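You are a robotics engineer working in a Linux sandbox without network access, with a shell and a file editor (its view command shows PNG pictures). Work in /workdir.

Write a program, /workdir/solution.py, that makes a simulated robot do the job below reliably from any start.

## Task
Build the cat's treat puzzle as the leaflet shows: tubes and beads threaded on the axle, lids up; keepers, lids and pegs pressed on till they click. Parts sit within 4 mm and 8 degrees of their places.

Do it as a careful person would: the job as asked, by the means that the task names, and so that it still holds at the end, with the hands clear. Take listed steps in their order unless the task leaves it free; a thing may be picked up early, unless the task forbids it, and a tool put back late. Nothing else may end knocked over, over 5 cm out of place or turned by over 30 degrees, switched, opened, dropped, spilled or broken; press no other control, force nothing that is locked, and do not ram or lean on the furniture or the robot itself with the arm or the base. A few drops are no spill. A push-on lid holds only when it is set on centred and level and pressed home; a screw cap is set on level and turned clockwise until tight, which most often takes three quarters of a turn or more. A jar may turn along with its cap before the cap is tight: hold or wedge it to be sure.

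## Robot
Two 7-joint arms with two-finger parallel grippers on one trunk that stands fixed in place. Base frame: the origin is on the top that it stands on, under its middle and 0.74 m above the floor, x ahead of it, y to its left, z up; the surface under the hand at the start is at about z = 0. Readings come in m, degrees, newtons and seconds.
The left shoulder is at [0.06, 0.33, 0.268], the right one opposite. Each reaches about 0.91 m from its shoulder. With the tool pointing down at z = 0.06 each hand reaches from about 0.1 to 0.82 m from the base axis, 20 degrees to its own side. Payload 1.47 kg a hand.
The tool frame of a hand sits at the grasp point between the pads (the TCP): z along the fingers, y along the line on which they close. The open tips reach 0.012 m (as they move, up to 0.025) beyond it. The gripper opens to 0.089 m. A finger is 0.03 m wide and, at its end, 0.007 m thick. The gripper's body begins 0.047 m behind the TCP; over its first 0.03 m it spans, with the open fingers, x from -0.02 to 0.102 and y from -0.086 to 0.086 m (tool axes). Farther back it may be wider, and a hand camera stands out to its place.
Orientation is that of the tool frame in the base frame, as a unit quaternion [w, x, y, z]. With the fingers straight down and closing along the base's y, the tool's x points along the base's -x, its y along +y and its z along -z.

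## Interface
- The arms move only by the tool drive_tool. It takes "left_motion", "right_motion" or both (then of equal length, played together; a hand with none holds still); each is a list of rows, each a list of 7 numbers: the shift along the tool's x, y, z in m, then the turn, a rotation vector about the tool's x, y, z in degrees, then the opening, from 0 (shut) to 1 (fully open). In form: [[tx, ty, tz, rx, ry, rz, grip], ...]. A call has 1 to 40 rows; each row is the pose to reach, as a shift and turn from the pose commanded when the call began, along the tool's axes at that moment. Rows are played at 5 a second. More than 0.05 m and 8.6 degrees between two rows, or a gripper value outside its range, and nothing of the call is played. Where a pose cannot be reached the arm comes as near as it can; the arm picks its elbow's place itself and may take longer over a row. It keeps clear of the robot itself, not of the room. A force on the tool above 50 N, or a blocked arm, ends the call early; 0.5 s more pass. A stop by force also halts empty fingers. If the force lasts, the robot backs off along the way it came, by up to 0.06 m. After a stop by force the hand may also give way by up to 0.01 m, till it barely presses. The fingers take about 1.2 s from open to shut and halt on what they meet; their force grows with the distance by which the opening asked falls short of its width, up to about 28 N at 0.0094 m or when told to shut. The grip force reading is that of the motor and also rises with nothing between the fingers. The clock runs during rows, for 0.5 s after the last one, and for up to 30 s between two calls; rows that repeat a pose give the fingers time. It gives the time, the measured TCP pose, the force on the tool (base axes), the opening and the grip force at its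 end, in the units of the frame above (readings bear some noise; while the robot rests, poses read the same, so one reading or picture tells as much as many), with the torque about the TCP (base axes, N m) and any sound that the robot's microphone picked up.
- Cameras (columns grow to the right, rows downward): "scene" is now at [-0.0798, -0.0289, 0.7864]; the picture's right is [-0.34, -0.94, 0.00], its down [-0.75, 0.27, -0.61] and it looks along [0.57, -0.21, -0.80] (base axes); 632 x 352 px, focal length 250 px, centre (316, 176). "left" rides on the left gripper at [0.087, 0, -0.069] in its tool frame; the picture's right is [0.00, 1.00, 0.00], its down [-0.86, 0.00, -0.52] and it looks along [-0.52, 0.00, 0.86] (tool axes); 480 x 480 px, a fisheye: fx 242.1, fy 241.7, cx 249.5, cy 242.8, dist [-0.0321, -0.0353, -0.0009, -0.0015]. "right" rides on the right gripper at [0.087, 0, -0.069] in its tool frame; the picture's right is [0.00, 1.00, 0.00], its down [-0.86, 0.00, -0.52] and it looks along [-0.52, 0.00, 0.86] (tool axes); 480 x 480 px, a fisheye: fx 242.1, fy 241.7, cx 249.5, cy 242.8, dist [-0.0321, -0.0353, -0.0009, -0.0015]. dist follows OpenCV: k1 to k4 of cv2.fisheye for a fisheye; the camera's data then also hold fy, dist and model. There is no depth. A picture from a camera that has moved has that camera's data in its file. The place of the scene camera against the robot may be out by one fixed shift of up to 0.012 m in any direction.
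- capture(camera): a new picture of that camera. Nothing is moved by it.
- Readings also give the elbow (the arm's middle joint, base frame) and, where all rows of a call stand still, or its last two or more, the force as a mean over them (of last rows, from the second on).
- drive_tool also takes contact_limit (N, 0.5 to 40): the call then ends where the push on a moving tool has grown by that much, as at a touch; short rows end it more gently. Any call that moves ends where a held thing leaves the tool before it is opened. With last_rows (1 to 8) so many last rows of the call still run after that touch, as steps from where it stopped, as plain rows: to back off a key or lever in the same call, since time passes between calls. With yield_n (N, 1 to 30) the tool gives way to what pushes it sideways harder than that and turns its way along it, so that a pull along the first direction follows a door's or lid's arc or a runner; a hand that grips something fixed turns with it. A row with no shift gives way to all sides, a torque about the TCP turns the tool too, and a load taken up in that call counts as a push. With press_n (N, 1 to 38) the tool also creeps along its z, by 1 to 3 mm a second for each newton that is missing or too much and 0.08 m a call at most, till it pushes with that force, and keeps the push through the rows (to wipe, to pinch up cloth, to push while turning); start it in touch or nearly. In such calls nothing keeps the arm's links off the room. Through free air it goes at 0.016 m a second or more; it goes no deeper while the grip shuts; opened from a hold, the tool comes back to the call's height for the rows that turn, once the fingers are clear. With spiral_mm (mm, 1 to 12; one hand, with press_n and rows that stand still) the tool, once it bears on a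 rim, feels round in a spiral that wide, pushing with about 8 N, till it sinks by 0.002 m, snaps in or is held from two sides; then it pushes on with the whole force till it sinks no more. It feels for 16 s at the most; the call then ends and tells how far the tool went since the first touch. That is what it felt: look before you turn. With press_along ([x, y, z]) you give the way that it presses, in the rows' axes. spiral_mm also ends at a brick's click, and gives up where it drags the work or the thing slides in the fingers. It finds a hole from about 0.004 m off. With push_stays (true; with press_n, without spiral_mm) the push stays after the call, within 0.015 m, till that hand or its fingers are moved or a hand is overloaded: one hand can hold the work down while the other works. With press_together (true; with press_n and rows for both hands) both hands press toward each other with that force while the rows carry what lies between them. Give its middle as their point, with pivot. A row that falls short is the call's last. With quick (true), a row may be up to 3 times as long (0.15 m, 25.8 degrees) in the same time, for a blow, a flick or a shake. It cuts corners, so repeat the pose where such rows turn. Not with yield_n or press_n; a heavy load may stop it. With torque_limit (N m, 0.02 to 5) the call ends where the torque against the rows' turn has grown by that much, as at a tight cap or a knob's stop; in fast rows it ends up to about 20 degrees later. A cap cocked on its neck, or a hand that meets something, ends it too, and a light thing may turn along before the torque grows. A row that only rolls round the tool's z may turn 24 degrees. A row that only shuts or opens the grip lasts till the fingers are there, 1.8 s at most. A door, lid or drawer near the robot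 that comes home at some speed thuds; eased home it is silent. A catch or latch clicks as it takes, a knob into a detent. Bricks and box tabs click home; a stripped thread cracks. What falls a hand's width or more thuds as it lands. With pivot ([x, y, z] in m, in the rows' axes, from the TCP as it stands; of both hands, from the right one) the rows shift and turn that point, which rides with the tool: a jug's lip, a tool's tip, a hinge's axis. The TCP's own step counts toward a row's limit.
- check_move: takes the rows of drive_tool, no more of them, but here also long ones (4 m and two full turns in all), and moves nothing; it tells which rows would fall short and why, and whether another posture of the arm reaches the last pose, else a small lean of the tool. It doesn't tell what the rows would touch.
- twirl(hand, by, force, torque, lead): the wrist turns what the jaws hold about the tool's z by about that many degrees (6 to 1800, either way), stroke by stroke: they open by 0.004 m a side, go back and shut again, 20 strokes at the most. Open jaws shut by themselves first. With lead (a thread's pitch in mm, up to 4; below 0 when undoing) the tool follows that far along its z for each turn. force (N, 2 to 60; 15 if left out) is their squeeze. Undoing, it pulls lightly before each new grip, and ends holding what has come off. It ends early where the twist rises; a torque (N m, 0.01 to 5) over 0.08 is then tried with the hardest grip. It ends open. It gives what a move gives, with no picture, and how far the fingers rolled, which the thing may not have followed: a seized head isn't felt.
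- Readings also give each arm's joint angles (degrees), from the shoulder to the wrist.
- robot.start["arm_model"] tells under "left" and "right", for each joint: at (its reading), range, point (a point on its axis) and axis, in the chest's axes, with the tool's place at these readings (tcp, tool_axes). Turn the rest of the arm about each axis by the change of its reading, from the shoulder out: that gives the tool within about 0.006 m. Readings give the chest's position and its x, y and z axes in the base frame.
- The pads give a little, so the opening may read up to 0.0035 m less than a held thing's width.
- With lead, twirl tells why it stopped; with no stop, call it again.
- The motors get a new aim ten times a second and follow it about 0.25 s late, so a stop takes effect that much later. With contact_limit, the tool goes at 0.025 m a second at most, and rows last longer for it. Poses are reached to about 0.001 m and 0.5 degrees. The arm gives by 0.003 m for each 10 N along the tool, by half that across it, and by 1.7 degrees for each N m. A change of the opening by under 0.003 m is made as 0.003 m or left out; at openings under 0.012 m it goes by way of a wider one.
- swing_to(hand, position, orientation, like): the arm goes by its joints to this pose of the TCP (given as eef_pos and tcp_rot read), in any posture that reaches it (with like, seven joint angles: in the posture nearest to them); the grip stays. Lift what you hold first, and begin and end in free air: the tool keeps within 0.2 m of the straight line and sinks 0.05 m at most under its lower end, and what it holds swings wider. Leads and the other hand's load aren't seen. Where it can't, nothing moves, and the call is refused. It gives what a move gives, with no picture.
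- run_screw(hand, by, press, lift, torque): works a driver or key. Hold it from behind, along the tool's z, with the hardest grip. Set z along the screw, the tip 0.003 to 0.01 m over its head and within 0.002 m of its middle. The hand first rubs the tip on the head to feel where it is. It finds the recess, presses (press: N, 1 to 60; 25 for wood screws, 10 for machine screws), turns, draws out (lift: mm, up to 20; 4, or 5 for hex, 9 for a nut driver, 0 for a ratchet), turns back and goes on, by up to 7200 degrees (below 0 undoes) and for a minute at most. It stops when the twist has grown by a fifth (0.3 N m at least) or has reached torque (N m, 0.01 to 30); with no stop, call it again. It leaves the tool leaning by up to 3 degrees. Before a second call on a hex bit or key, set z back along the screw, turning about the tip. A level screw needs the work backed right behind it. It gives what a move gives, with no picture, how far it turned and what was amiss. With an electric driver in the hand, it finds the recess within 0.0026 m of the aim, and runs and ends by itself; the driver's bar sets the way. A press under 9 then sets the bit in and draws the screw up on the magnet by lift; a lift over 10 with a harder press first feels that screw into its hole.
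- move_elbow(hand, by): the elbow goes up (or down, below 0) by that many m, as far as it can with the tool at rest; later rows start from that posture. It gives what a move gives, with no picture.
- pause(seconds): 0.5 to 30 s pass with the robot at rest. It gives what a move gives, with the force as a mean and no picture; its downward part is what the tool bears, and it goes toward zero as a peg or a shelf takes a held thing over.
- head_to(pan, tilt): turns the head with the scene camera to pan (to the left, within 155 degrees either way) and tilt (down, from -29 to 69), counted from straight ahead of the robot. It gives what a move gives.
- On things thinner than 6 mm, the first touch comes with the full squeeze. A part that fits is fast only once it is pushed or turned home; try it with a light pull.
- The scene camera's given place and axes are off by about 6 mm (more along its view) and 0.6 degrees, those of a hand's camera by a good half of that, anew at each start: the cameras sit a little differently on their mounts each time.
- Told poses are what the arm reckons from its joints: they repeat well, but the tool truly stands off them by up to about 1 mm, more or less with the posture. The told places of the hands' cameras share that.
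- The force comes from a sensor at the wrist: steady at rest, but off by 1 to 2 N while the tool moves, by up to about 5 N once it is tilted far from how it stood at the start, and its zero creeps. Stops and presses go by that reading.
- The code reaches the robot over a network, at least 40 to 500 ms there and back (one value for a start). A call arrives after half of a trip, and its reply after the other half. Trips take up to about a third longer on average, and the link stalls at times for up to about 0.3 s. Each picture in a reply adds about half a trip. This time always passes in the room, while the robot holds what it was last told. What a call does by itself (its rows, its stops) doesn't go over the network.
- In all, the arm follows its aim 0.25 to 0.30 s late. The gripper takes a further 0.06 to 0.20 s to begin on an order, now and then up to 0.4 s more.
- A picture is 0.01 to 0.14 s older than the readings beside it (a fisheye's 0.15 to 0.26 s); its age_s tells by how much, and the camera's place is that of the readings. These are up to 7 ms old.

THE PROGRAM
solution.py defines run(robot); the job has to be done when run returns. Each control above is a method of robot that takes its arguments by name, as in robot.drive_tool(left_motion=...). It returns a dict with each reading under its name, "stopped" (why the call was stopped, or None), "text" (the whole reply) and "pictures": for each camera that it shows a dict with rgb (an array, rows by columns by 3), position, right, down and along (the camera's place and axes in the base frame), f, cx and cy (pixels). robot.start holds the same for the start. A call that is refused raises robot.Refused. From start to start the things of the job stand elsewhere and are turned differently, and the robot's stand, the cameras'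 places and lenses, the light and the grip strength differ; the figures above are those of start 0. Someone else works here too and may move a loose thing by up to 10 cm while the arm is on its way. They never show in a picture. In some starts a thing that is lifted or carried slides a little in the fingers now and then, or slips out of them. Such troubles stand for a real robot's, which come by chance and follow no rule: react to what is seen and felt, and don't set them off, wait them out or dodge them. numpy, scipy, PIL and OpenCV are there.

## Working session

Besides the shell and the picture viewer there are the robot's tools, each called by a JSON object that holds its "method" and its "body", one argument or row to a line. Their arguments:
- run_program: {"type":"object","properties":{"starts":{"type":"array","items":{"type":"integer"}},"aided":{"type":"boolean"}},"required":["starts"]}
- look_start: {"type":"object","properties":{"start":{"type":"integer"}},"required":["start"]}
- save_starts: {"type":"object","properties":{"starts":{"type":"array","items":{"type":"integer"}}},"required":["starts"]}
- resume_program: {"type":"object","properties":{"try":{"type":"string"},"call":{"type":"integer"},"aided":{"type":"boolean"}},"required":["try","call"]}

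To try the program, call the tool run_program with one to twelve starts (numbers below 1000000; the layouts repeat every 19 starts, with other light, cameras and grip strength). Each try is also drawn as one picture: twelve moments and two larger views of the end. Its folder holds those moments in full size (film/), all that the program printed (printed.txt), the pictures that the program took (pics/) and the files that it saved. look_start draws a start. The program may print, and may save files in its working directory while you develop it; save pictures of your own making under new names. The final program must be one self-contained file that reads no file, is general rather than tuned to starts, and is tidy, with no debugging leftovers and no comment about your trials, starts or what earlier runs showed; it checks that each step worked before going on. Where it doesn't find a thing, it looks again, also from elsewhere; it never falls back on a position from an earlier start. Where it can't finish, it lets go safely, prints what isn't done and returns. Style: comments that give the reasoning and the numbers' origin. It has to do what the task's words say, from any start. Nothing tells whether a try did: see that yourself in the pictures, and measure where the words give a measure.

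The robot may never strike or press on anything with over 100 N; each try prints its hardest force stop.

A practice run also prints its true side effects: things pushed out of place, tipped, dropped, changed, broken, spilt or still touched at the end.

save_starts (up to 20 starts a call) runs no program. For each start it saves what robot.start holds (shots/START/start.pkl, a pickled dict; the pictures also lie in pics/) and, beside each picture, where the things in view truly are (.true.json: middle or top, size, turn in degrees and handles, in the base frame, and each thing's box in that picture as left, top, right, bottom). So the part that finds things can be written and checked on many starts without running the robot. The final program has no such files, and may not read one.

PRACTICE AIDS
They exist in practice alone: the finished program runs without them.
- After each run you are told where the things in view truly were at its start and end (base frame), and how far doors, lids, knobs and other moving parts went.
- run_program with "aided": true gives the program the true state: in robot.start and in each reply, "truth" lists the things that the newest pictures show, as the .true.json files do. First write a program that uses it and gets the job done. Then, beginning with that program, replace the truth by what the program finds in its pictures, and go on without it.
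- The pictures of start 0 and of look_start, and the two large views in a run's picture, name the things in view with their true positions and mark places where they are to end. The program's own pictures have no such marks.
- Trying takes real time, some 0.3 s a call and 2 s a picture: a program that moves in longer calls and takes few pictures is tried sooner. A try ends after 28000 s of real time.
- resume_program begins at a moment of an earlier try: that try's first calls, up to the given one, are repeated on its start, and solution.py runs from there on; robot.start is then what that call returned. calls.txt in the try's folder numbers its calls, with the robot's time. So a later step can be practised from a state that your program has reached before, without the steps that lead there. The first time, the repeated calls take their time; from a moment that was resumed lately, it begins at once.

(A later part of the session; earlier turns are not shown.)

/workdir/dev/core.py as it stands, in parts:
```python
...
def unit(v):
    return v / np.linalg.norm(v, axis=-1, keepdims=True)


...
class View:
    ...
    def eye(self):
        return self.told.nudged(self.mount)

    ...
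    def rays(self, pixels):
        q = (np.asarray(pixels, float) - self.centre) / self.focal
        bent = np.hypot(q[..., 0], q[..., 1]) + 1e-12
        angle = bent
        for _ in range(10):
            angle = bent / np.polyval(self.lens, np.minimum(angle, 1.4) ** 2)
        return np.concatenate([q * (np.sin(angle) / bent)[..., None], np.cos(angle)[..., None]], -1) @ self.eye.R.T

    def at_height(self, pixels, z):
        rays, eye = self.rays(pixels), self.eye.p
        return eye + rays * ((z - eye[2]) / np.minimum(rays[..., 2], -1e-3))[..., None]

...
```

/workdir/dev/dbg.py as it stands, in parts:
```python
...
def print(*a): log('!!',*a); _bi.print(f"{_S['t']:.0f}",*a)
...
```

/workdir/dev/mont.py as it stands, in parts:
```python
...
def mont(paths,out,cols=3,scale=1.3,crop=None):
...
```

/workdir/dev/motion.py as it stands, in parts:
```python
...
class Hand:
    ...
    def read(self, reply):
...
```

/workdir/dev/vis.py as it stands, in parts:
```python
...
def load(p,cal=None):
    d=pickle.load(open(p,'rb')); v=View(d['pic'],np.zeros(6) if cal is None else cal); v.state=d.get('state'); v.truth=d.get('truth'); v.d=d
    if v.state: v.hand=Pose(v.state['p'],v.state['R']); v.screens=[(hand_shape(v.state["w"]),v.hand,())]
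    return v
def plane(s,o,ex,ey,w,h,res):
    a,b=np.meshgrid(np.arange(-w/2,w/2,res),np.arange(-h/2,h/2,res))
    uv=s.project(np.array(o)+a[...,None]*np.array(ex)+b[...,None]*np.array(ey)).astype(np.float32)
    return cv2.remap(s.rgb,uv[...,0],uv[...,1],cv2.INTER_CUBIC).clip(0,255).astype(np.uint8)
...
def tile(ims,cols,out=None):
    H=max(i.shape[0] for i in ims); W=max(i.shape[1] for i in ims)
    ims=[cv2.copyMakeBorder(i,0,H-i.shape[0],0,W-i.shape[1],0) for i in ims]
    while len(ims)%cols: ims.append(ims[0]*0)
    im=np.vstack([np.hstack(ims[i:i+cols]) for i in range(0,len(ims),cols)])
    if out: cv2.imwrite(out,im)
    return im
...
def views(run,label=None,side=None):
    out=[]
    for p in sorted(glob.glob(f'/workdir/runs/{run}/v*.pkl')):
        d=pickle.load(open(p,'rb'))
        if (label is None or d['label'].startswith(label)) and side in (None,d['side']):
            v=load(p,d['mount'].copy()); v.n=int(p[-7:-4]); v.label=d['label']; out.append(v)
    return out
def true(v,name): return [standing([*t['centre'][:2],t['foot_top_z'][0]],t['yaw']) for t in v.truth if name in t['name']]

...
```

```bash
cd /workdir/dev; cat dbg.py fake.py vis.py hook.py mont.py; ls /workdir /workdir/runs /workdir/shots/0 /workdir/shots/0/pics
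```

```text
import pickle, sys as _sys, traceback as _tb, base64 as _b64, builtins as _bi
np.set_printoptions(precision=1,suppress=True,linewidth=250)
_log=open('log.txt','w',buffering=1); _S={'calls':0,'pics':0,'t':0,'truth':None,'att':0,'job':None}; _known={}
def log(*a): _bi.print(f"{_S['t']:6.0f} c{_S['calls']}",*a,file=_log)
def print(*a): log('!!',*a); _bi.print(f"{_S['t']:.0f}",*a)
def _who(k=2): return '<'.join(f.name for f in _tb.extract_stack()[::-1] if f.name[0] not in '_<' and f.name not in('attempt','build','run','look','log') and f.filename==_who.__code__.co_filename)[:60]
def _watch(truth):
    if truth: _S['truth']=truth
    for t in truth or []:
        c=np.r_[t['centre'],t['tilt']/1000]; K=_known.setdefault(t['name'],[])
        if not any(np.linalg.norm(c-k)<0.0025 for k in K):
            if _S['pics']>14: log(f"      truth {t['name']} {t['centre']} yaw {t['yaw']} tilt {t['tilt']}")
            K.append(c)
class _Robot:
    def __init__(s,r): s.r=r; s.start=dict(r.start); s.Refused=r.Refused
    def __getattr__(s,n):
        def _call(**k):
            rep=getattr(s.r,n)(**k); _S['calls']+=1; _S['t']=rep.get('time',_S['t'])
            if n in('move_elbow','swing_to'): log('  ',n,k.get('hand'),k.get('by'),np.round(rep[k['hand']+'_joint angles']))
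            if rep.get('stopped') or rep.get('heard'): log('   STOP' if rep.get('stopped') else '   HEARD',(rep.get('stopped') or '')[:70],rep.get('heard'),_who())
            return rep
        return _call
def _picture(h):
    r=h.robot.capture(camera=h.side); pic=r['pictures'][h.side]; _S['pics']+=1; j=_S['job']; label=_who()
    pickle.dump({'pic':pic,'truth':r.get('truth'),'side':h.side,'mount':h.mount.copy(),'label':label,'state':{'p':h.pose.p,'R':h.pose.R,'w':h.width},
       'things':[(t.part.name,t.pose.p,t.pose.R,t.known) for t in [j.base]+j.kit]},open(f"v{_S['pics']:03d}.pkl",'wb'))
    log(f"  pic {_S['pics']} {h.side[0]} {label}"); _watch(r.get('truth'))
    v=View(pic,h.mount); v.screens.append((hand_shape(h.width),h.pose,())); return v
Hand.picture=_picture
_KEY={'upright':'upright','keeper':'axle keeper','lid':'tube lid','peg':'maze peg','bead':'spacer bead','cup':'paw cup','axle':'axle','base':'cat puzzle base','green tube':'green treat tube','orange tube':'orange treat tube','purple tube':'purple treat tube'}
def _err(part,pose):
    T=[t for t in _S['truth'] or [] if t['name']==_KEY[part.name]]
    if not T: return ''
    c=pose*((0,0,0) if part is AXLE else (0,0,part.height/2)); t=min(T,key=lambda t:np.linalg.norm(t['centre']-c))
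    return 'vs truth '+str(np.r_[(c-t['centre'])*1000,wrap(pose.yaw-t['yaw']+(90 if part is UPRIGHT else 0),180) if part.period else 0])
_PARTS=[BASE,UPRIGHT,KEEPER,LID,PEG,BEAD,CUP,ORANGE,GREEN,PURPLE,AXLE]
_refine=refine
def refine(patches,views,pose,*a,**k):
    q,m=_refine(patches,views,pose,*a,**k); f=_sys._getframe(1).f_code.co_name
    if f not in('find','<listcomp>','<genexpr>'):
        part=[p for p in _PARTS if p.patches is patches]
        if part:
            part=part[0]; log('    fit',f,part.name,'d',(q.p-pose.p)*1000,Rotation.from_matrix(q.R@pose.R.T).as_rotvec(degrees=True),f'm {m:.2f}',_err(part,q),*(['tip',q*(.1175,0,0)*1000] if part is AXLE else []))
    return q,m
def _wrap(cls,name,after):
    f=getattr(cls,name)
    def _g(s,*a,**k):
        r=f(s,*a,**k); after(s,r,*a); return r
    _g.__name__=name; setattr(cls,name,_g)
_wrap(Rod,'check',lambda s,r,*a:log('    rod',f'm {r[1]:.2f}',_err(AXLE,r[0])))
_wrap(Hand,'steer',lambda s,r,*a:log('     steer',s.pose.p*1000,'lag',(s.aim.p-s.pose.p)*1000,'F',s.force,'M',np.array(r[s.side+'_moment'])*10,*(['FL',np.array(r['left_wrist_force'])] if _S['job'].left.load else [])))
_wrap(Hand,'touch',lambda s,r,*a:log(f'    touch {_who()[:22]} short {r*1000:.1f}',s.pose.p*1000,'F',s.force))
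_wrap(Hand,'grip',lambda s,r,*a:log(f'    grip {a[0]:.3f} w {s.width}','F',s.force,'J',np.round(s.reply[s.side+'_joint angles']).astype(int)))
_wrap(Job,'calibrate',lambda s,r,h:log(' CAL',h.side,h.mount*1000,_err(BASE,s.base.pose)))
_wrap(Job,'pocket_side',lambda s,r,t:log(' pocket',r,t.pose.yaw))
def _load(s,h,v):
    before=h.load.pose; _check_load(s,h,v); q,m=_refine(h.load.part.patches,[v],h.load.pose,(0.5,1.5,4,0,1,0),standing(h.pose.p,heading(h.pose)))
    log('    load',h.load.part.name,'slid',(h.load.pose.p-before.p)*1000,'refit',(q.p-h.load.pose.p)*1000,f'm {m:.2f}',_err(h.load.part,h.load.pose))
_check_load=Job.check_load; Job.check_load=_load
def _found(s,r,views,around,radius,count): log('    find',s.name,*[f'{m:.2f} {_err(s,p)[9:] or p.p*1000}' for p,m in r if m>0.4])
_wrap(Part,'find',_found); _wrap(Rod,'find',_found)
def _state(j):
    P=lambda p:p and (p.p.tolist(),p.R.tolist())
    return {'att':_S['att'],'things':[(P(t.pose),t.known,P(t.seat)) for t in [j.base]+j.kit],'threaded':[j.kit.index(t) for t in j.threaded],
      'hands':[(h.mount.tolist(),h.load and j.kit.index(h.load),P(h.in_hand),float(h.opening),h.load is not None) for h in(j.left,j.right)],'start':{k:j.left.robot.start[k] for k in('arm_model','chest position')}}
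def _restore(j,d):
    P=lambda p:p and Pose(*p)
    for t,(p,k,s) in zip([j.base]+j.kit,d['things']): t.pose,t.known,t.seat=P(p),k,P(s)
    j.threaded=[j.kit[i] for i in d['threaded']]
    for h,(m,l,ih,o,has) in zip((j.left,j.right),d['hands']): h.mount[:]=m; h.load=j.kit[l] if has else None; h.in_hand=P(ih); h.opening=o
_attempt=Job.attempt
def _att(j,step,*a):
    _S['att']+=1
    if RESUME and _S['att']<RESUME['att']: return
    if RESUME and _S['att']==RESUME['att']: _restore(j,RESUME); Hand.swing=_swing
    if _S['att']==HOOK_AT: hook(j)
    if _S['att']==STOP_AT: raise Unfinished('stop')
    log('STEP',_S['att'],step.__name__,*[getattr(x,'name',getattr(x,'side','')) for x in a]); pickle.dump(_state(j),open(f"ck{_S['att']:02d}_c{_S['calls']}.pkl",'wb'))
    return _attempt(j,step,*a)
Job.attempt=_att
_init=Job.__init__; _swing=Hand.swing
def _jinit(j,robot): _S['job']=j; _init(j,robot)
Job.__init__=_jinit
_run=run
def run(robot):
    r=_Robot(robot)
    if RESUME: r.start.update(RESUME['start']); Hand.swing=lambda *a:None; _S['pics']=300
    try: _run(r)
    except Exception: print(_tb.format_exc()[-900:])
    print('end',_S['calls'],'calls',_S['pics'],'pics')
RESUME=None; HOOK_AT=STOP_AT=0
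# dry run: kinematic fake robot, perception replaced by truth
import pickle,json,sys,os,numpy as np
os.makedirs('/tmp/fk',exist_ok=True); os.chdir('/tmp/fk')
exec(''.join(open('/workdir/dev/'+f).read() for f in('core.py','parts.py','motion.py','job.py')))
np.set_printoptions(precision=3,suppress=True)
n=int(sys.argv[1]); start=pickle.load(open(f'/workdir/shots/{n}/start.pkl','rb'))
T={}
for c in ('scene','left','right'):
    for t in json.load(open(f'/workdir/shots/{n}/pics/000_{c}.true.json'))['things']: T[(t['name'],round(t['centre'][0],2),round(t['centre'][1],2))]=t
class Robot:
    def __init__(s): s.start=start; s.state=dict(start); s.state['stopped']=None; s.rows=0; s.calls=0
    def put(s,h,p):
        x,y,z,w=Rotation.from_matrix(p.R).as_quat(); s.state[h+'_eef_pos']=p.p.tolist(); s.state[h+'_tcp_rot']=[w,x,y,z]
    def swing_to(s,hand,position,orientation,like): s.state[hand+'_eef_pos']=position; s.state[hand+'_tcp_rot']=orientation; return dict(s.state)
    def move_elbow(s,**k): return dict(s.state)
    def drive_tool(s,**k):
        for h in (job.left,job.right):
            rows=k.get(h.side+'_motion')
            if not rows: continue
            assert len(rows)<=40; last=h.pose; s.rows+=len(rows)+3; s.calls+=1
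            for i,r in enumerate(rows):
                p=h.pose.nudged(np.r_[r[:3],np.radians(r[3:6])]); d=last.inverse()*p; last=p
                assert np.linalg.norm(d.p)<0.05 and np.degrees(Rotation.from_matrix(d.R).magnitude())<8.6 and 0<=r[6]<=1,(d.p,r)
                if i%4==3 or i==len(rows)-1:
                    j,m=h.elbow_up(p)
                    if m>1e-3 or abs(j[6])>165: print('  UNREACH',h.side,p.p,round(heading(p)),j.round(),round(m,3),sys._getframe(3).f_code.co_name,sys._getframe(4).f_code.co_name)
            s.put(h.side,p); f=sys._getframe(3)
            s.state[h.side+'_gripper_width']=max(r[6]*FULL_OPENING,h.load.part.width if h.load else f.f_locals['part'].width if f.f_code.co_name=='close_on' else 0)
            s.state['heard']='snap' if f.f_code.co_name=='press' else None
            if f.f_code.co_name=='travel' and V: print('    travel',h.side[0],h.load and h.load.part.name,'z',round(f.f_locals['z'],3),p.p,round(heading(p)))
        return dict(s.state)
V=len(sys.argv)>2
robot=Robot(); job=Job(robot)
class FV:
    def __init__(s,h): s.screens=[]; s.eye=Pose(h.pose*CAMERA)
Hand.picture=lambda h:FV(h)
def refine(patches,views,pose,*a,**k): return pose,1
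Rod.check=lambda s,v,p:(p,1)
KEY={'upright':'upright','keeper':'axle keeper','lid':'tube lid','peg':'maze peg','bead':'spacer bead','cup':'paw cup','axle':'axle','base':'cat puzzle base','green tube':'green treat tube','orange tube':'orange treat tube','purple tube':'purple treat tube'}
def tp(t):
    if t['name']=='axle': return standing(t['centre'],wrap(t['yaw'],180))
    return standing([*t['centre'][:2],t['foot_top_z'][0]],t['yaw']-(90 if t['name']=='upright' else 0))
def find(s,*a):
    F=[(tp(t),1) for t in T.values() if t['name']==KEY[s.name]]
    return F+[(F[0][0].shifted([0.03*k,0.05,0]),1) for k in range(4)]
Part.find=Rod.find=find
Job.seek_base=lambda s,v:s.put_base(find(BASE)[0][0])
def fit(a,c,r): return np.zeros(c),1
Job.pocket_side=lambda s,t:1 if t.pose.p[0]<max(u.pose.p[0] for u in s.kit[:2] if not u.seat) or s.placed(UPRIGHT) else -1
att=Job.attempt
def attempt(s,step,*a):
    if V: print(step.__name__,robot.calls,robot.rows//5)
    att(s,step,*a)
Job.attempt=attempt
job.build(); print(n,'ok',robot.calls,robot.rows/5)
import pickle,time,glob,json
exec(open('/workdir/dev/core.py').read()); exec(open('/workdir/dev/parts.py').read()); exec(open('/workdir/dev/motion.py').read())
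np.set_printoptions(precision=4,suppress=True,linewidth=170)
def load(p,cal=None):
    d=pickle.load(open(p,'rb')); v=View(d['pic'],np.zeros(6) if cal is None else cal); v.state=d.get('state'); v.truth=d.get('truth'); v.d=d
    if v.state: v.hand=Pose(v.state['p'],v.state['R']); v.screens=[(hand_shape(v.state["w"]),v.hand,())]
    return v
def plane(s,o,ex,ey,w,h,res):
    a,b=np.meshgrid(np.arange(-w/2,w/2,res),np.arange(-h/2,h/2,res))
    uv=s.project(np.array(o)+a[...,None]*np.array(ex)+b[...,None]*np.array(ey)).astype(np.float32)
    return cv2.remap(s.rgb,uv[...,0],uv[...,1],cv2.INTER_CUBIC).clip(0,255).astype(np.uint8)
def grid(im,w,h,res,step=0.005):
    im=im[:,:,::-1].copy(); o=im.copy()
    for k in range(-int(w/2/step),int(w/2/step)+1):
        x=int(round((k*step+w/2)/res)); cv2.line(o,(x,0),(x,im.shape[0]),(255,255,0) if k else (0,0,255),1)
        if k%2==0:
            for q in(im,o): cv2.putText(q,str(int(round(k*step*1000))),(x+2,12),0,0.4,(0,0,255),1)
    for k in range(-int(h/2/step),int(h/2/step)+1):
        y=int(round((k*step+h/2)/res)); cv2.line(o,(0,y),(im.shape[1],y),(255,255,0) if k else (0,0,255),1)
        if k%2==0:
            for q in(im,o): cv2.putText(q,str(int(round(k*step*1000))),(2,y-2),0,0.4,(0,0,255),1)
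    return cv2.addWeighted(im,0.7,o,0.3,0)
def tile(ims,cols,out=None):
    H=max(i.shape[0] for i in ims); W=max(i.shape[1] for i in ims)
    ims=[cv2.copyMakeBorder(i,0,H-i.shape[0],0,W-i.shape[1],0) for i in ims]
    while len(ims)%cols: ims.append(ims[0]*0)
    im=np.vstack([np.hstack(ims[i:i+cols]) for i in range(0,len(ims),cols)])
    if out: cv2.imwrite(out,im)
    return im
def overlay(v,items,size=600,edges=3,margin=12,label='',full=False):
    px=np.vstack([p.outline(v,q)[1] for p,q in items]+[np.zeros((0,2))])
    if len(px)==0 or full: px=np.array([[0,0],[479,479]]); margin=0
    lo,hi=px.min(0)-margin,px.max(0)+margin; c=(lo+hi)/2; s=size/max(hi-lo)
    M=np.array([[s,0,size/2-s*c[0]],[0,s,size/2-s*c[1]]])
    im=cv2.warpAffine(v.rgb,M,(size,size),flags=cv2.INTER_CUBIC).clip(0,255).astype(np.uint8)[:,:,::-1].copy()
    T=lambda u:tuple(np.round((u*s+M[:,2])*8).astype(int))
    for p,q in items:
        for u in p.outline(v,q)[1]: cv2.circle(im,T(u),10,(255,0,255),-1,cv2.LINE_AA,3)
        if edges:
            for u in p.edges(v,q,edges)[1]: cv2.circle(im,T(u),8,(0,255,0),-1,cv2.LINE_AA,3)
    cv2.putText(im,label,(5,18),0,0.5,(0,255,255),2)
    return im
def views(run,label=None,side=None):
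    out=[]
    for p in sorted(glob.glob(f'/workdir/runs/{run}/v*.pkl')):
        d=pickle.load(open(p,'rb'))
        if (label is None or d['label'].startswith(label)) and side in (None,d['side']):
            v=load(p,d['mount'].copy()); v.n=int(p[-7:-4]); v.label=d['label']; out.append(v)
    return out
def true(v,name): return [standing([*t['centre'][:2],t['foot_top_z'][0]],t['yaw']) for t in v.truth if name in t['name']]

def tp(t):
    n=t['name']
    if n=='axle': return standing(t['centre'],wrap(t['yaw'],180))
    return standing([*t['centre'][:2],t['foot_top_z'][0]],t['yaw']-(90 if n=='upright' else 0))
KEY={'upright':'upright','keeper':'axle keeper','lid':'tube lid','peg':'maze peg','bead':'spacer bead','cup':'paw cup','axle':'axle','base':'cat puzzle base','green tube':'green treat tube','orange tube':'orange treat tube','purple tube':'purple treat tube'}
def err(truth,part,pose):
    T=[tp(t) for t in truth if t['name']==KEY[part.name]]
    if not T: return None
    t=min(T,key=lambda t:np.linalg.norm(t.p-pose.p))
    return np.r_[(pose.p-t.p)*1000,wrap(pose.yaw-t.yaw,180) if part.period else 0].round(1)
HOOK_AT=5
def hook(j):
    h=j.right
    j.travel(h,tool([0.47,-0.25,0.26],0,45)); j.look(h); h.move(tool([0.40,-0.17,0.22],0,35)); j.look(h); h.move(tool([0.5,-0.3,0.28],0,0))
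import pickle,sys,cv2,numpy as np
def load(p): return pickle.load(open(p,'rb'))
def mont(paths,out,cols=3,scale=1.3,crop=None):
    ims=[]
    for p in paths:
        im=load(p)['pic']['rgb'][:,:,::-1].copy() if p.endswith('.pkl') else cv2.imread(p)
        if crop: im=im[crop[1]:crop[3],crop[0]:crop[2]]
        im=cv2.resize(im,None,fx=scale,fy=scale,interpolation=cv2.INTER_CUBIC)
        cv2.putText(im,p.split('/')[-1][:-4],(5,20),0,0.6,(0,255,255),2); ims.append(im)
    H=max(i.shape[0] for i in ims); W=max(i.shape[1] for i in ims)
    ims=[cv2.copyMakeBorder(i,0,H-i.shape[0],0,W-i.shape[1],0) for i in ims]
    while len(ims)%cols: ims.append(ims[0]*0)
    cv2.imwrite(out,np.vstack([np.hstack(ims[i:i+cols]) for i in range(0,len(ims),cols)]))
/workdir:
__pycache__
dev
pics
runs
shots
solution.py
start0
v

/workdir/runs:
002_start1
003_start0
004_start0
005_start0
006_start0
008_start1
009_start1
009_start2
009_start3
010_start1
010_start4
010_start7

/workdir/shots/0:
pics
start.pkl

/workdir/shots/0/pics:
000_left.json
000_left.png
000_left.true.json
000_right.json
000_right.png
000_right.true.json
000_scene.json
000_scene.png
000_scene.true.json
```

View /workdir/start0/pics/000_scene.png

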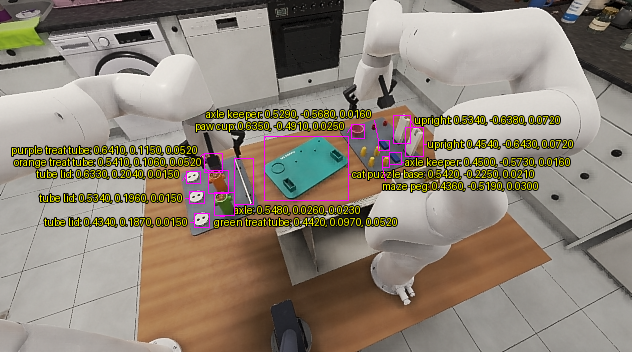

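```bash
cd /workdir/dev; python - <<'E'
import json,numpy as np
names=set()
for n in range(19):
    T={}
    for c in ('scene','left','right'):
        for t in json.load(open(f'/workdir/shots/{n}/pics/000_{c}.true.json'))['things']: T[(t['name'],round(t['centre'][0],2),round(t['centre'][1],2))]=t
    names|={k[0] for k in T}
    o=[(t['name'],t['centre'],t['size'],t['yaw']) for t in T.values() if not any(s in t['name'] for s in('upright','keeper','lid','peg','bead','cup','axle','tube','base'))]
    print(n,o)
print(names)
E
cat /workdir/runs/010_start4/log.txt | cut -c1-220 | head -120
```

```text
0 []
1 []
2 []
3 []
4 []
5 []
6 []
7 []
8 []
9 []
10 []
11 []
12 []
13 []
14 []
15 []
16 []
17 []
18 []
{'spacer bead', 'cat puzzle base', 'purple treat tube', 'paw cup', 'tube lid', 'axle', 'axle keeper', 'orange treat tube', 'upright', 'maze peg', 'green treat tube'}
     4 c1    swing_to left None [ -4. -23.  -0. 131.   0.  72.  -4.]
     7 c2    swing_to right None [-20.  -3.  -4. 112.  -0.  72. -24.]
     7 c2 STEP 1 calibrate right
    10 c4   pic 1 r overlook<calibrate
    10 c4     fit seek_base base d [-0.7 -2.8  0. ] [ 0.   0.  -1.5] m 0.58 vs truth [ 2.3 -2.8 -0.5  0.5]
    10 c4     fit seek_base base d [2.  1.3 0. ] [ 0.   0.  -1.4] m 0.32 vs truth [ 41.  -58.7  -0.5 -89.4]
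    13 c6   pic 2 r calibrate
    17 c8   pic 3 r calibrate
    20 c10   pic 4 r calibrate
    25 c12   pic 5 r calibrate
    30 c14   pic 6 r calibrate
    30 c14  CAL right [-0.5  3.4 -5.7  2.  -5.2  1.9] vs truth [-1.   0.6 -0.5  0.3]
    30 c14 STEP 2 survey right  
    34 c16   pic 7 r overlook<survey
    36 c18   pic 8 r overlook<survey
    36 c18     find upright 0.52 [-1.   3.4  7.   3.8] 0.52 [-50.6   0.4   0.   -3.3] 0.43 [-14.3   2.7  -8.   85.9] 0.42 [ 11.1  -8.4  -8.  -88. ]
    36 c18     find keeper 0.98 [-1.4  1.  -0.8  0.7] 0.96 [-1.4  1.  -0.8  0.7] 0.94 [-1.5  0.9 -0.8  0.7]
    36 c18     find peg 1.00 [58.8  0.1  0.   0. ] 1.00 [-1.1  1.6  0.   0. ] 1.00 [20.1 53.2  0.   0. ]
    36 c18     find bead 1.00 [-1.2  0.4 -0.5  0. ] 1.00 [-0.5  0.3 -0.5  0. ]
    36 c18     find cup 0.82 [-2.6  0.3  7.2  0. ]
    40 c20   pic 9 r overlook<survey
    43 c22   pic 10 r overlook<survey
    43 c22     find upright 0.83 [-68.2 166.6   0.   88.6] 0.73 [-59.4 -17.9   7.  -88.1] 0.55 [-1.7 -0.6  0.   0.1]
    43 c22     find peg 1.00 [-1.3  1.4  0.   0. ] 1.00 [80.3 51.2  0.   0. ] 1.00 [20.2 53.   0.   0. ] 0.94 [58.6 -0.   0.   0. ]
    43 c22 STEP 3 calibrate left
    51 c25   pic 11 l overlook<calibrate
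    51 c25     fit seek_base base d [1.2 0.5 0. ] [ 0.   0.  -1.5] m 0.97 vs truth [ 0.2 -1.9 -0.5  0.5]
    51 c25     fit seek_base base d [7.4 2.9 0. ] [0.  0.  4.6] m 0.37 vs truth [ 36.5 -62.5  -0.5 -89.4]
    55 c27   pic 12 l calibrate
    59 c29   pic 13 l calibrate
    62 c31   pic 14 l calibrate
    69 c33    move_elbow left 0.029117116565704093 [ 19.  38.  23.  82.  18.  49. -74.]
    69 c34   pic 15 l calibrate
    72 c36   pic 16 l calibrate
    72 c36  CAL left [-0.4 -0.5  1.6 -7.7  2.1  2.3] vs truth [-1.5 -0.1 -0.5  0.4]
    72 c36 STEP 4 survey left  
    76 c38   pic 17 l overlook<survey
    78 c40   pic 18 l overlook<survey
    78 c40     find axle 1.41 [-1.9 -1.1  0.   0.2] 0.65 [ -86.2 -123.2  -18.    73.4] 0.53 [  97.7 -168.6  -10.    71. ]
    78 c40     find purple tube 0.84 [-2.2 -0.5  0.  -0.3]
    78 c40     find green tube 0.88 [-2.7 -0.3 -0.  -2.1]
    78 c40     find orange tube 0.99 [-2.  -1.   0.   0.3]
    78 c40     find lid 1.00 [-1.8  0.1 -0.5 -0. ] 1.00 [-1.8 -0.6 -0.5 -0.4] 0.98 [-1.8 -0.7 -0.5 -0.4]
    90 c43   pic 19 r hook
    90 c43       truth maze peg [0.459, -0.457, 0.03] yaw 88.0 tilt 0
    90 c43       truth maze peg [0.498, -0.51, 0.03] yaw 88.0 tilt 0
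    91 c45   pic 20 r hook
    93 c46 STEP 5 fit_upright
    98 c48    move_elbow right 0.028658592057013932 [ -38.   27.  -24.   88.   25.   96. -156.]
    98 c49   pic 21 r pocket_side<fit_upright
    98 c49     fit check upright d [9.1 0.  0. ] [0. 0. 1.] m 0.15 vs truth [-50.3 -17.9   7.  -87.2]
    98 c49 !! fit_upright: the upright is not where it seemed to be
   104 c51   pic 22 r overlook<survey<fit_upright
   106 c53   pic 23 r overlook<survey<fit_upright
   106 c53     find upright 0.69 [-1.2  0.5  0.   0.2] 0.69 [-1.5  0.1  0.   1.1] 0.43 [-28.8   1.    0.    1.2] 0.43 [  9.  -10.8   0.   83.5]
   109 c55   pic 24 r pocket_side<fit_upright
   109 c55     fit check upright d [-0.6 -0.5  0. ] [0.  0.  0.6] m 0.80 vs truth [-1.7  0.1  0.   0.8]
   109 c55  pocket -1 -1.1637013260238749
   113 c57   pic 25 r approach<fit_upright
   113 c57     fit check upright d [ 0.4 -0.2  0. ] [ 0.   0.  -0.3] m 0.89 vs truth [-1.4 -0.2  0.   0.5]
   117 c59     touch close_on<fit_upright short -0.3 [ 524.1 -636.5  107.7] F [0.  0.1 0. ]
   119 c60     grip 0.000 w 0.016 F [ 0.1 -0.2  0.2] J [-16  25 -19 105  11  51 -39]
   124 c62   pic 26 r carry_over<fit_upright
   124 c62       truth upright [0.533, -0.103, 0.133] yaw -104.0 tilt 0
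   124 c62     fit check_load upright d [-1.4 -1.8  0.8] [ 0.2  0.7 -0. ] m 0.20 vs truth [-1.5 -1.3  0.8  0.4]
   124 c62     fit check_load upright d [-1.4 -1.5  3.4] [0.2 0.8 0. ] m 0.27 vs truth [-1.5 -1.  -1.5  0.4]
   124 c62     fit check_load upright d [-1.8 -1.3  7.2] [0.2 1.  0. ] m 0.31 vs truth [-1.7 -0.9 -2.7  0.4]
   124 c62     fit check_load upright d [-2.1 -1.1 10. ] [ 0.2  1.  -0. ] m 0.28 vs truth [-1.9 -0.7 -4.9  0.4]
   124 c62     fit check_load upright d [-0.4  0.5 -6.5] [0.  0.2 0. ] m 0.19 vs truth [ -1.1   1.1 -26.4   0.4]
   124 c62     fit check_load upright d [-2.2  0.8 -1.7] [ 0.3  1.1 -0. ] m 0.20 vs truth [ -2.    1.2 -26.6   0.4]
   124 c62     fit check_load upright d [ 5.2 -2.   4.6] [-0.6 -2.4  0. ] m 0.20 vs truth [  1.5  -0.7 -25.4   0.4]
   124 c62     fit check_load upright d [ 3.9 -2.2  9.1] [-0.4 -1.6 -0. ] m 0.19 vs truth [  1.2  -1.1 -25.8   0.4]
   124 c62     load upright slid [-1.8 -1.3 -2.8] refit [-1.  -0.   3.8] m 0.28 vs truth [-1.7 -0.9 -2.7  0.4]
   124 c62     fit check_base base d [0.5 0.1 0. ] [ 0.   0.  -0.1] m 0.93 vs truth [-1.  -0.  -0.5  0.3]
   129 c65    STOP stopped in row 8 (right hand): the force on the tool changed by as muc None drive<touch<lower<fit_upright
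   129 c65     touch lower<fit_upright short 21.9 [ 532.  -102.6  137.5] F [-0.9  0.3 -0.6]
   133 c68    STOP stopped in row 6 (right hand): the force on the tool changed by as muc None drive<touch<lower<fit_upright
   133 c68     touch lower<fit_upright short 25.0 [ 534.3 -101.2  140.6] F [-0.2  0.  -0.2]
   138 c71    STOP stopped in row 6 (right hand): the force on the tool changed by as muc None drive<touch<lower<fit_upright
   138 c71     touch lower<fit_upright short 24.8 [ 533.1 -100.6  140.4] F [-0.6 -0.2 -0.4]
   142 c74    STOP stopped in row 8 (right hand): the force on the tool changed by as muc None drive<touch<lower<fit_upright
   142 c74     touch lower<fit_upright short 21.7 [ 531.5 -101.4  137.3] F [-0.1 -0.5  0.4]
   149 c77     touch lower<fit_upright short 0.6 [ 530.2 -102.6  116.2] F [-0.4 -0.3 -0.5]
   150 c78     grip 0.030 w 0.03 F [ 0.3 -0.2 -0.2] J [ 22  17   4 115  -2  47  41]
   152 c80   pic 27 r confirm<fit_upright
   152 c80       truth upright [0.533, -0.103, 0.079] yaw -104.0 tilt 0
   152 c80     fit check_base base d [0.2 0.3 0. ] [0.  0.  0.1] m 0.94 vs truth [-0.8  0.3 -0.5  0.3]
   152 c80     fit check upright d [ 0.1 -0.2  0. ] [ 0.   0.  -0.5] m 0.90 vs truth [-1.1  0.1  0.  -0.2]
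   152 c80 STEP 6 fit_upright
   156 c82   pic 28 r pocket_side<fit_upright
   156 c82     fit check upright d [0. 0. 0.] [0. 0. 0.] m 0.00 vs truth [-68.2 166.6   0.   88.6]
   156 c82 !! fit_upright: the upright is not where it seemed to be
   161 c84   pic 29 r overlook<survey<fit_upright
   163 c86   pic 30 r overlook<survey<fit_upright
   163 c86     find upright 0.67 [-193.8 -221.6   -7.   -77.6] 0.55 [  8.9  10.7   0.  -80.7]
   170 c88    move_elbow right 0.04057904857943151 [  -6.  -28.  -21.  151.   20.   69. -121.]
   170 c89   pic 31 r pocket_side<fit_upright
   170 c89     fit check upright d [-2.5  0.3  0. ] [ 0.   0.  -5.8] m 0.25 vs truth [-196.3 -221.3   -7.   -83.4]
   170 c89 !! fit_upright: the upright is not where it seemed to be
   175 c91    move_elbow right 0.024585251469456004 [-21. -87.  10. 178.  16.  59. -11.]
   175 c92   pic 32 r overlook<survey<fit_upright
   177 c94   pic 33 r overlook<survey<fit_upright
   177 c94     find upright
   180 c96   pic 34 r overlook<survey<fit_upright
   183 c98   pic 35 r overlook<survey<fit_upright
   183 c98     find upright
   186 c100   pic 36 r overlook<survey<fit_upright
   188 c102   pic 37 r overlook<survey<fit_upright
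   188 c102     find upright 0.71 [-170.6  205.9    0.    22.2] 0.56 [-113.2  269.2    0.   -89.7] 0.51 [-165.5  184.4    7.     1.5] 0.44 [-124.7  221.    -8.    22.4]
   193 c104    move_elbow right 0.044382720599313474 [-39. -79. -27. 177.   2.  68. -68.]
   193 c105   pic 38 r pocket_side<fit_upright
   193 c105     fit check upright d [-1.9  2.1  0. ] [ 0.   0.  -0.2] m 0.11 vs truth [-172.4  208.     0.    22. ]
   193 c105 !! fit_upright: the upright is not where it seemed to be
   197 c107   pic 39 r overlook<survey<fit_upright
   199 c109   pic 40 r overlook<survey<fit_upright
   199 c109     find upright
   202 c111   pic 41 r overlook<survey<fit_upright
   204 c113   pic 42 r overlook<survey<fit_upright
   204 c113     find upright 0.58 [-301.5 -124.5   -7.   -48. ] 0.52 [-270.9  291.1    7.   -68.2]
   208 c115   pic 43 r overlook<survey<fit_upright
```

```bash
cd /workdir/dev; python - <<'E'
exec(open('mont.py').read())
mont(['/workdir/runs/010_start4/v019.pkl','/workdir/runs/010_start4/v020.pkl','/workdir/runs/010_start7/v017.pkl','/workdir/runs/010_start7/v018.pkl','/workdir/runs/010_start1/v017.pkl','/workdir/runs/010_start1/v018.pkl'],'/workdir/v/a.png',3,1.2)
E
grep -n "pic " /workdir/runs/010_start7/log.txt | head -30;  grep -n "pic " /workdir/runs/010_start1/log.txt | head -30
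```

```text
4:    11 c4   pic 1 r overlook<calibrate
7:    15 c6   pic 2 r calibrate
8:    20 c8   pic 3 r calibrate
9:    24 c10   pic 4 r calibrate
10:    31 c12   pic 5 r calibrate
11:    36 c14   pic 6 r calibrate
14:    41 c16   pic 7 r overlook<survey
15:    45 c18   pic 8 r overlook<survey
21:    50 c20   pic 9 r overlook<survey
22:    53 c22   pic 10 r overlook<survey
26:    58 c24   pic 11 r overlook<survey
27:    61 c26   pic 12 r overlook<survey
30:    66 c28   pic 13 r overlook<survey
31:    70 c30   pic 14 r overlook<survey
35:    74 c32   pic 15 r overlook<survey
36:    77 c34   pic 16 r overlook<survey
38:    80 c36   pic 17 r overlook<survey
39:    84 c38   pic 18 r overlook<survey
41:    87 c40   pic 19 r overlook<survey
42:    91 c42   pic 20 r overlook<survey
44:    94 c44   pic 21 r overlook<survey
45:    98 c46   pic 22 r overlook<survey
48:   102 c48   pic 23 r overlook<survey
49:   105 c50   pic 24 r overlook<survey
51:   108 c52   pic 25 r overlook<survey
52:   112 c54   pic 26 r overlook<survey
54:   115 c56   pic 27 r overlook<survey
55:   119 c58   pic 28 r overlook<survey
57:   123 c60   pic 29 r overlook<survey
58:   126 c62   pic 30 r overlook<survey
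4:    10 c4   pic 1 r overlook<calibrate
7:    14 c6   pic 2 r calibrate
8:    19 c8   pic 3 r calibrate
9:    22 c10   pic 4 r calibrate
10:    28 c12   pic 5 r calibrate
11:    33 c14   pic 6 r calibrate
14:    38 c16   pic 7 r overlook<survey
15:    40 c18   pic 8 r overlook<survey
22:    51 c21   pic 9 l overlook<calibrate
25:    55 c23   pic 10 l calibrate
26:    60 c25   pic 11 l calibrate
27:    63 c27   pic 12 l calibrateTraceback (most recent call last):
  File "<stdin>", line 2, in <module>
  File "<string>", line 6, in mont
  File "<string>", line 2, in load
FileNotFoundError: [Errno 2] No such file or directory: '/workdir/runs/010_start1/v017.pkl'
```

View /workdir/v/a.png

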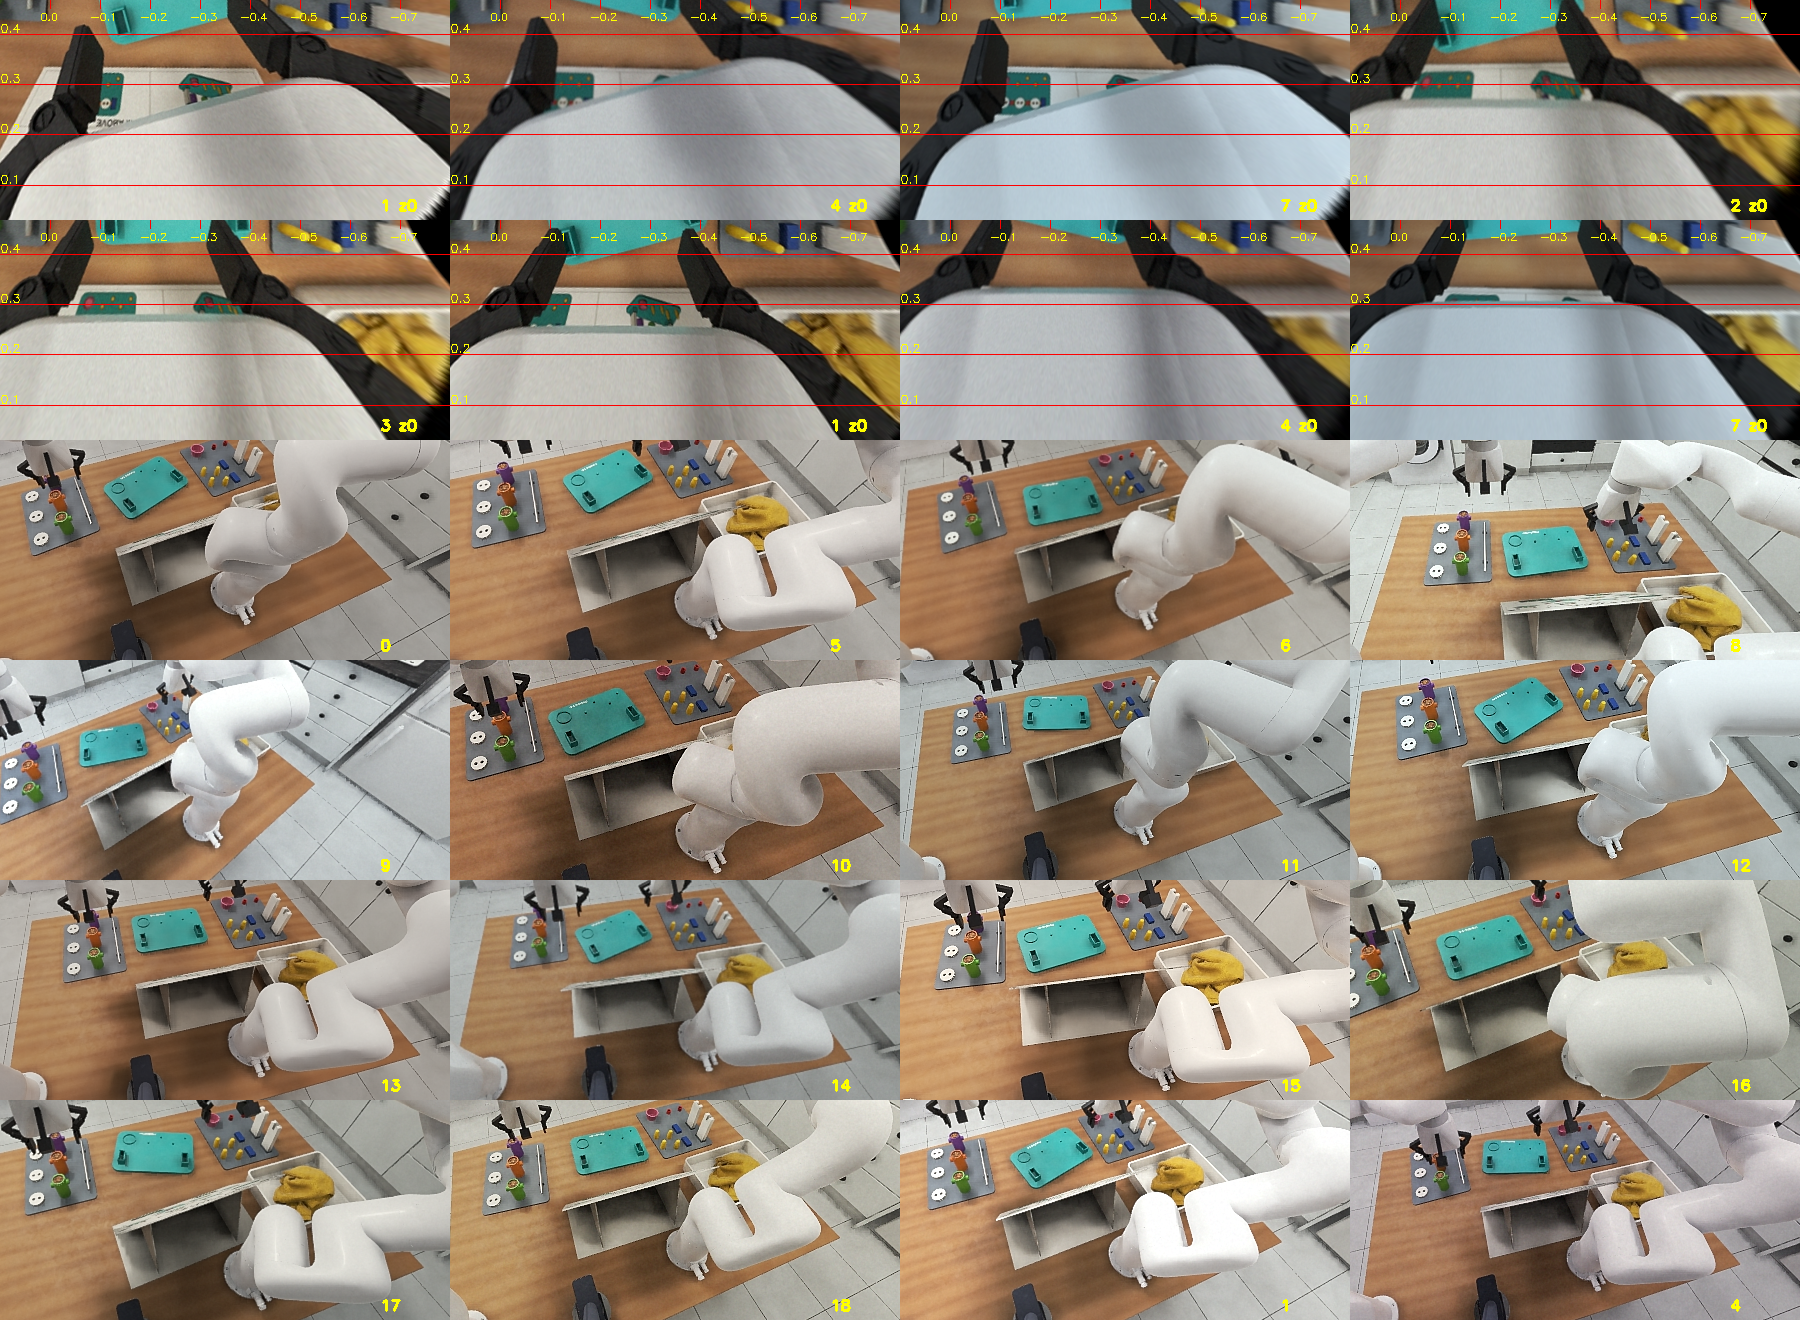

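```bash
cd /workdir/dev; python - <<'E'
exec(open('mont.py').read())
mont(['/workdir/runs/010_start4/v019.pkl','/workdir/runs/010_start4/v020.pkl'],'/workdir/v/b.png',2,2)
E
```

```text
(no output)
```

View /workdir/v/b.png

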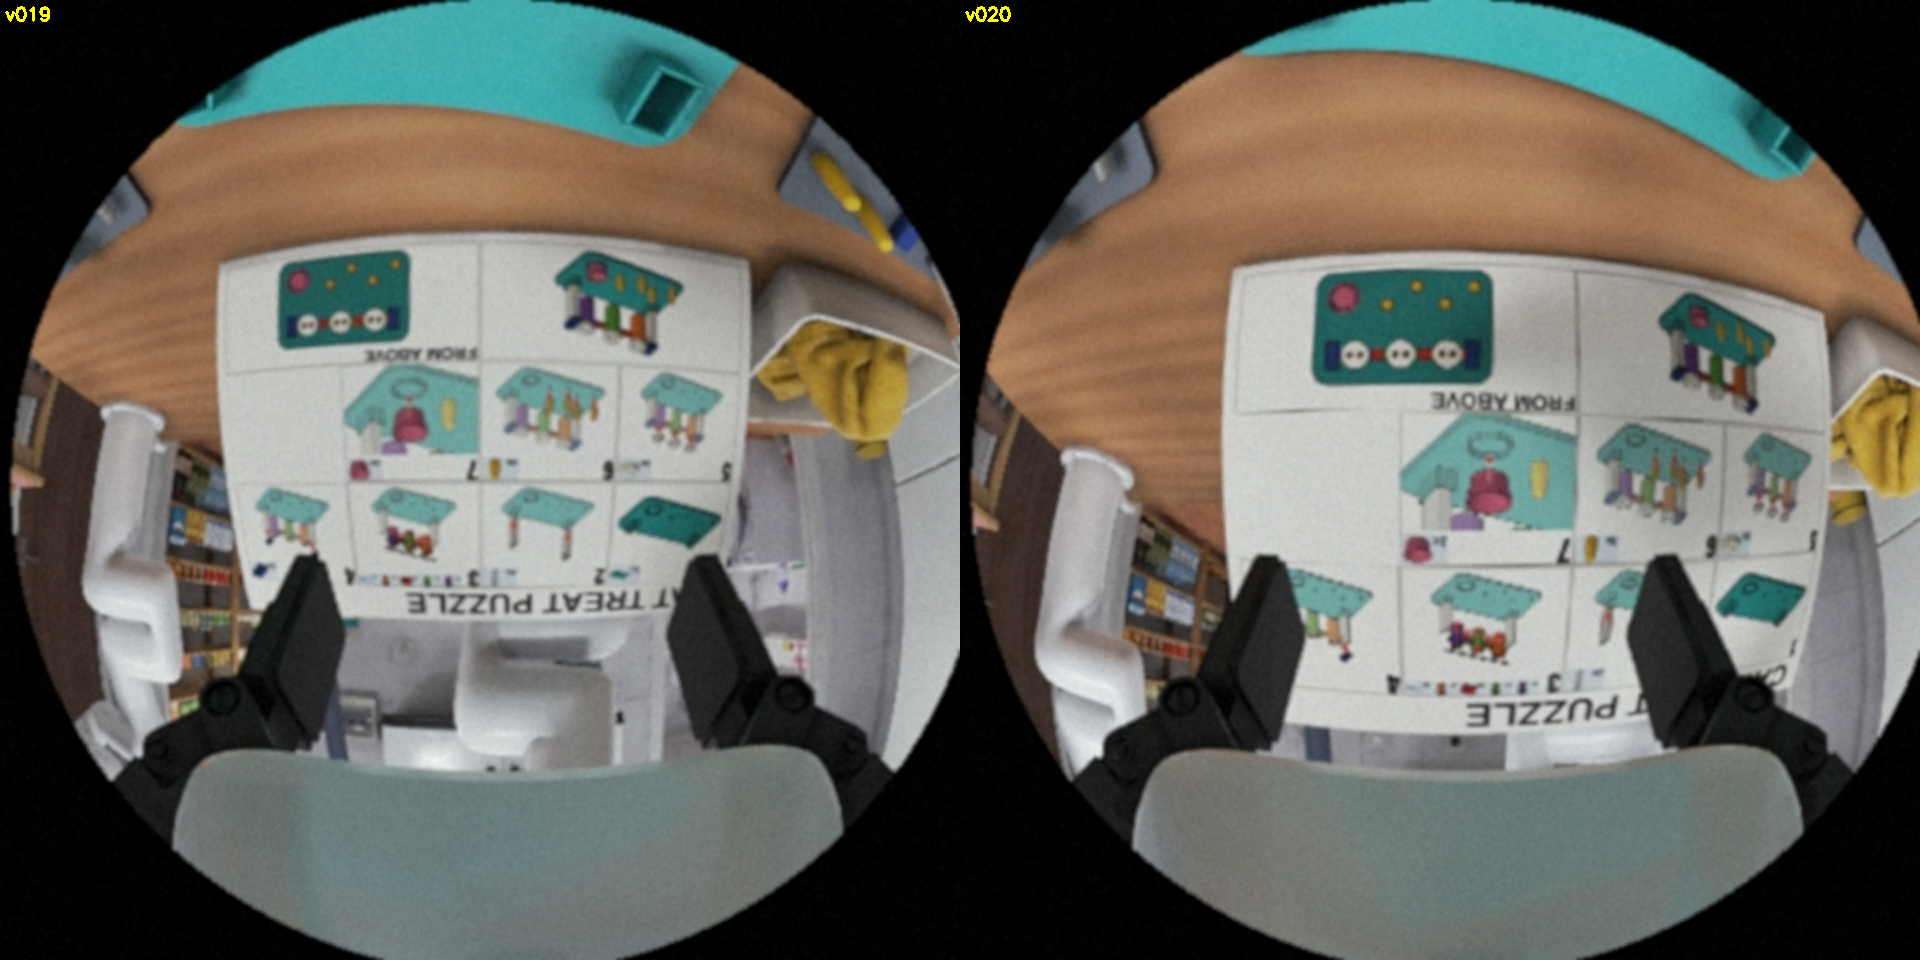

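```bash
cd /workdir/dev; cat > /tmp/e.py <<'E'
exec(open('/workdir/dev/vis.py').read())
a,b=[v for v in views('010_start4') if v.n in(19,20)]
def tri(pa,pb):
    A=[];B=[]
    for v,p in((a,pa),(b,pb)):
        r=v.rays(np.array(p)/2); M=np.eye(3)-np.outer(r,r); A.append(M); B.append(M@v.eye.p)
    x=np.linalg.lstsq(np.vstack(A),np.hstack(B),rcond=None)[0]; return x
P=[tri((220,263),(1232-960,268)),tri((751,261),(1826-960,314)),tri((482,242),(1578-960,272)),tri((480,371),(1578-960,418)),tri((479,482),(1573-960,563)),tri((483,617),(1570-960,732)),tri((343,368),(1401-960,413)),tri((351,481),(1401-960,567))]
P=np.array(P); print(P)
print(a.at_height(np.array([[220,263],[751,261]])/2,0), b.at_height(np.array([[272,268],[866,314]])/2,0))
c=P.mean(0); n=np.linalg.svd(P-c)[2][2]; n*=np.sign(n[0]); print(n)
ex=unit(np.cross(Z,n)); ey=np.cross(ex,n)
o=tri((345,300),(1403-960,327))
o=o-n*((o-c)@n)
ims=[plane(v,o,ex,ey,0.13,0.11,0.00014)[:,:,::-1] for v in (a,b)]
o=tri((415,520),(1485-960,620)); o=o-n*((o-c)@n)
ims+=[plane(v,o,ex,ey,0.13,0.11,0.00014)[:,:,::-1] for v in (a,b)]
tile(ims,2,'/workdir/v/b.png')
E
python /tmp/e.py
```

```text
[[ 0.3348 -0.0236  0.0019]
 [ 0.3321 -0.4451  0.0112]
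 [ 0.3291 -0.238   0.0135]
 [ 0.2873 -0.2351  0.0942]
 [ 0.2468 -0.2337  0.1647]
 [ 0.2193 -0.2349  0.2638]
 [ 0.2864 -0.1359  0.0888]
 [ 0.2336 -0.1332  0.1613]]
[[ 0.3322 -0.0223  0.    ]
 [ 0.3202 -0.4543  0.    ]] [[ 0.334  -0.022   0.    ]
 [ 0.323  -0.4589  0.    ]]
[0.8971 0.0234 0.4412]
```

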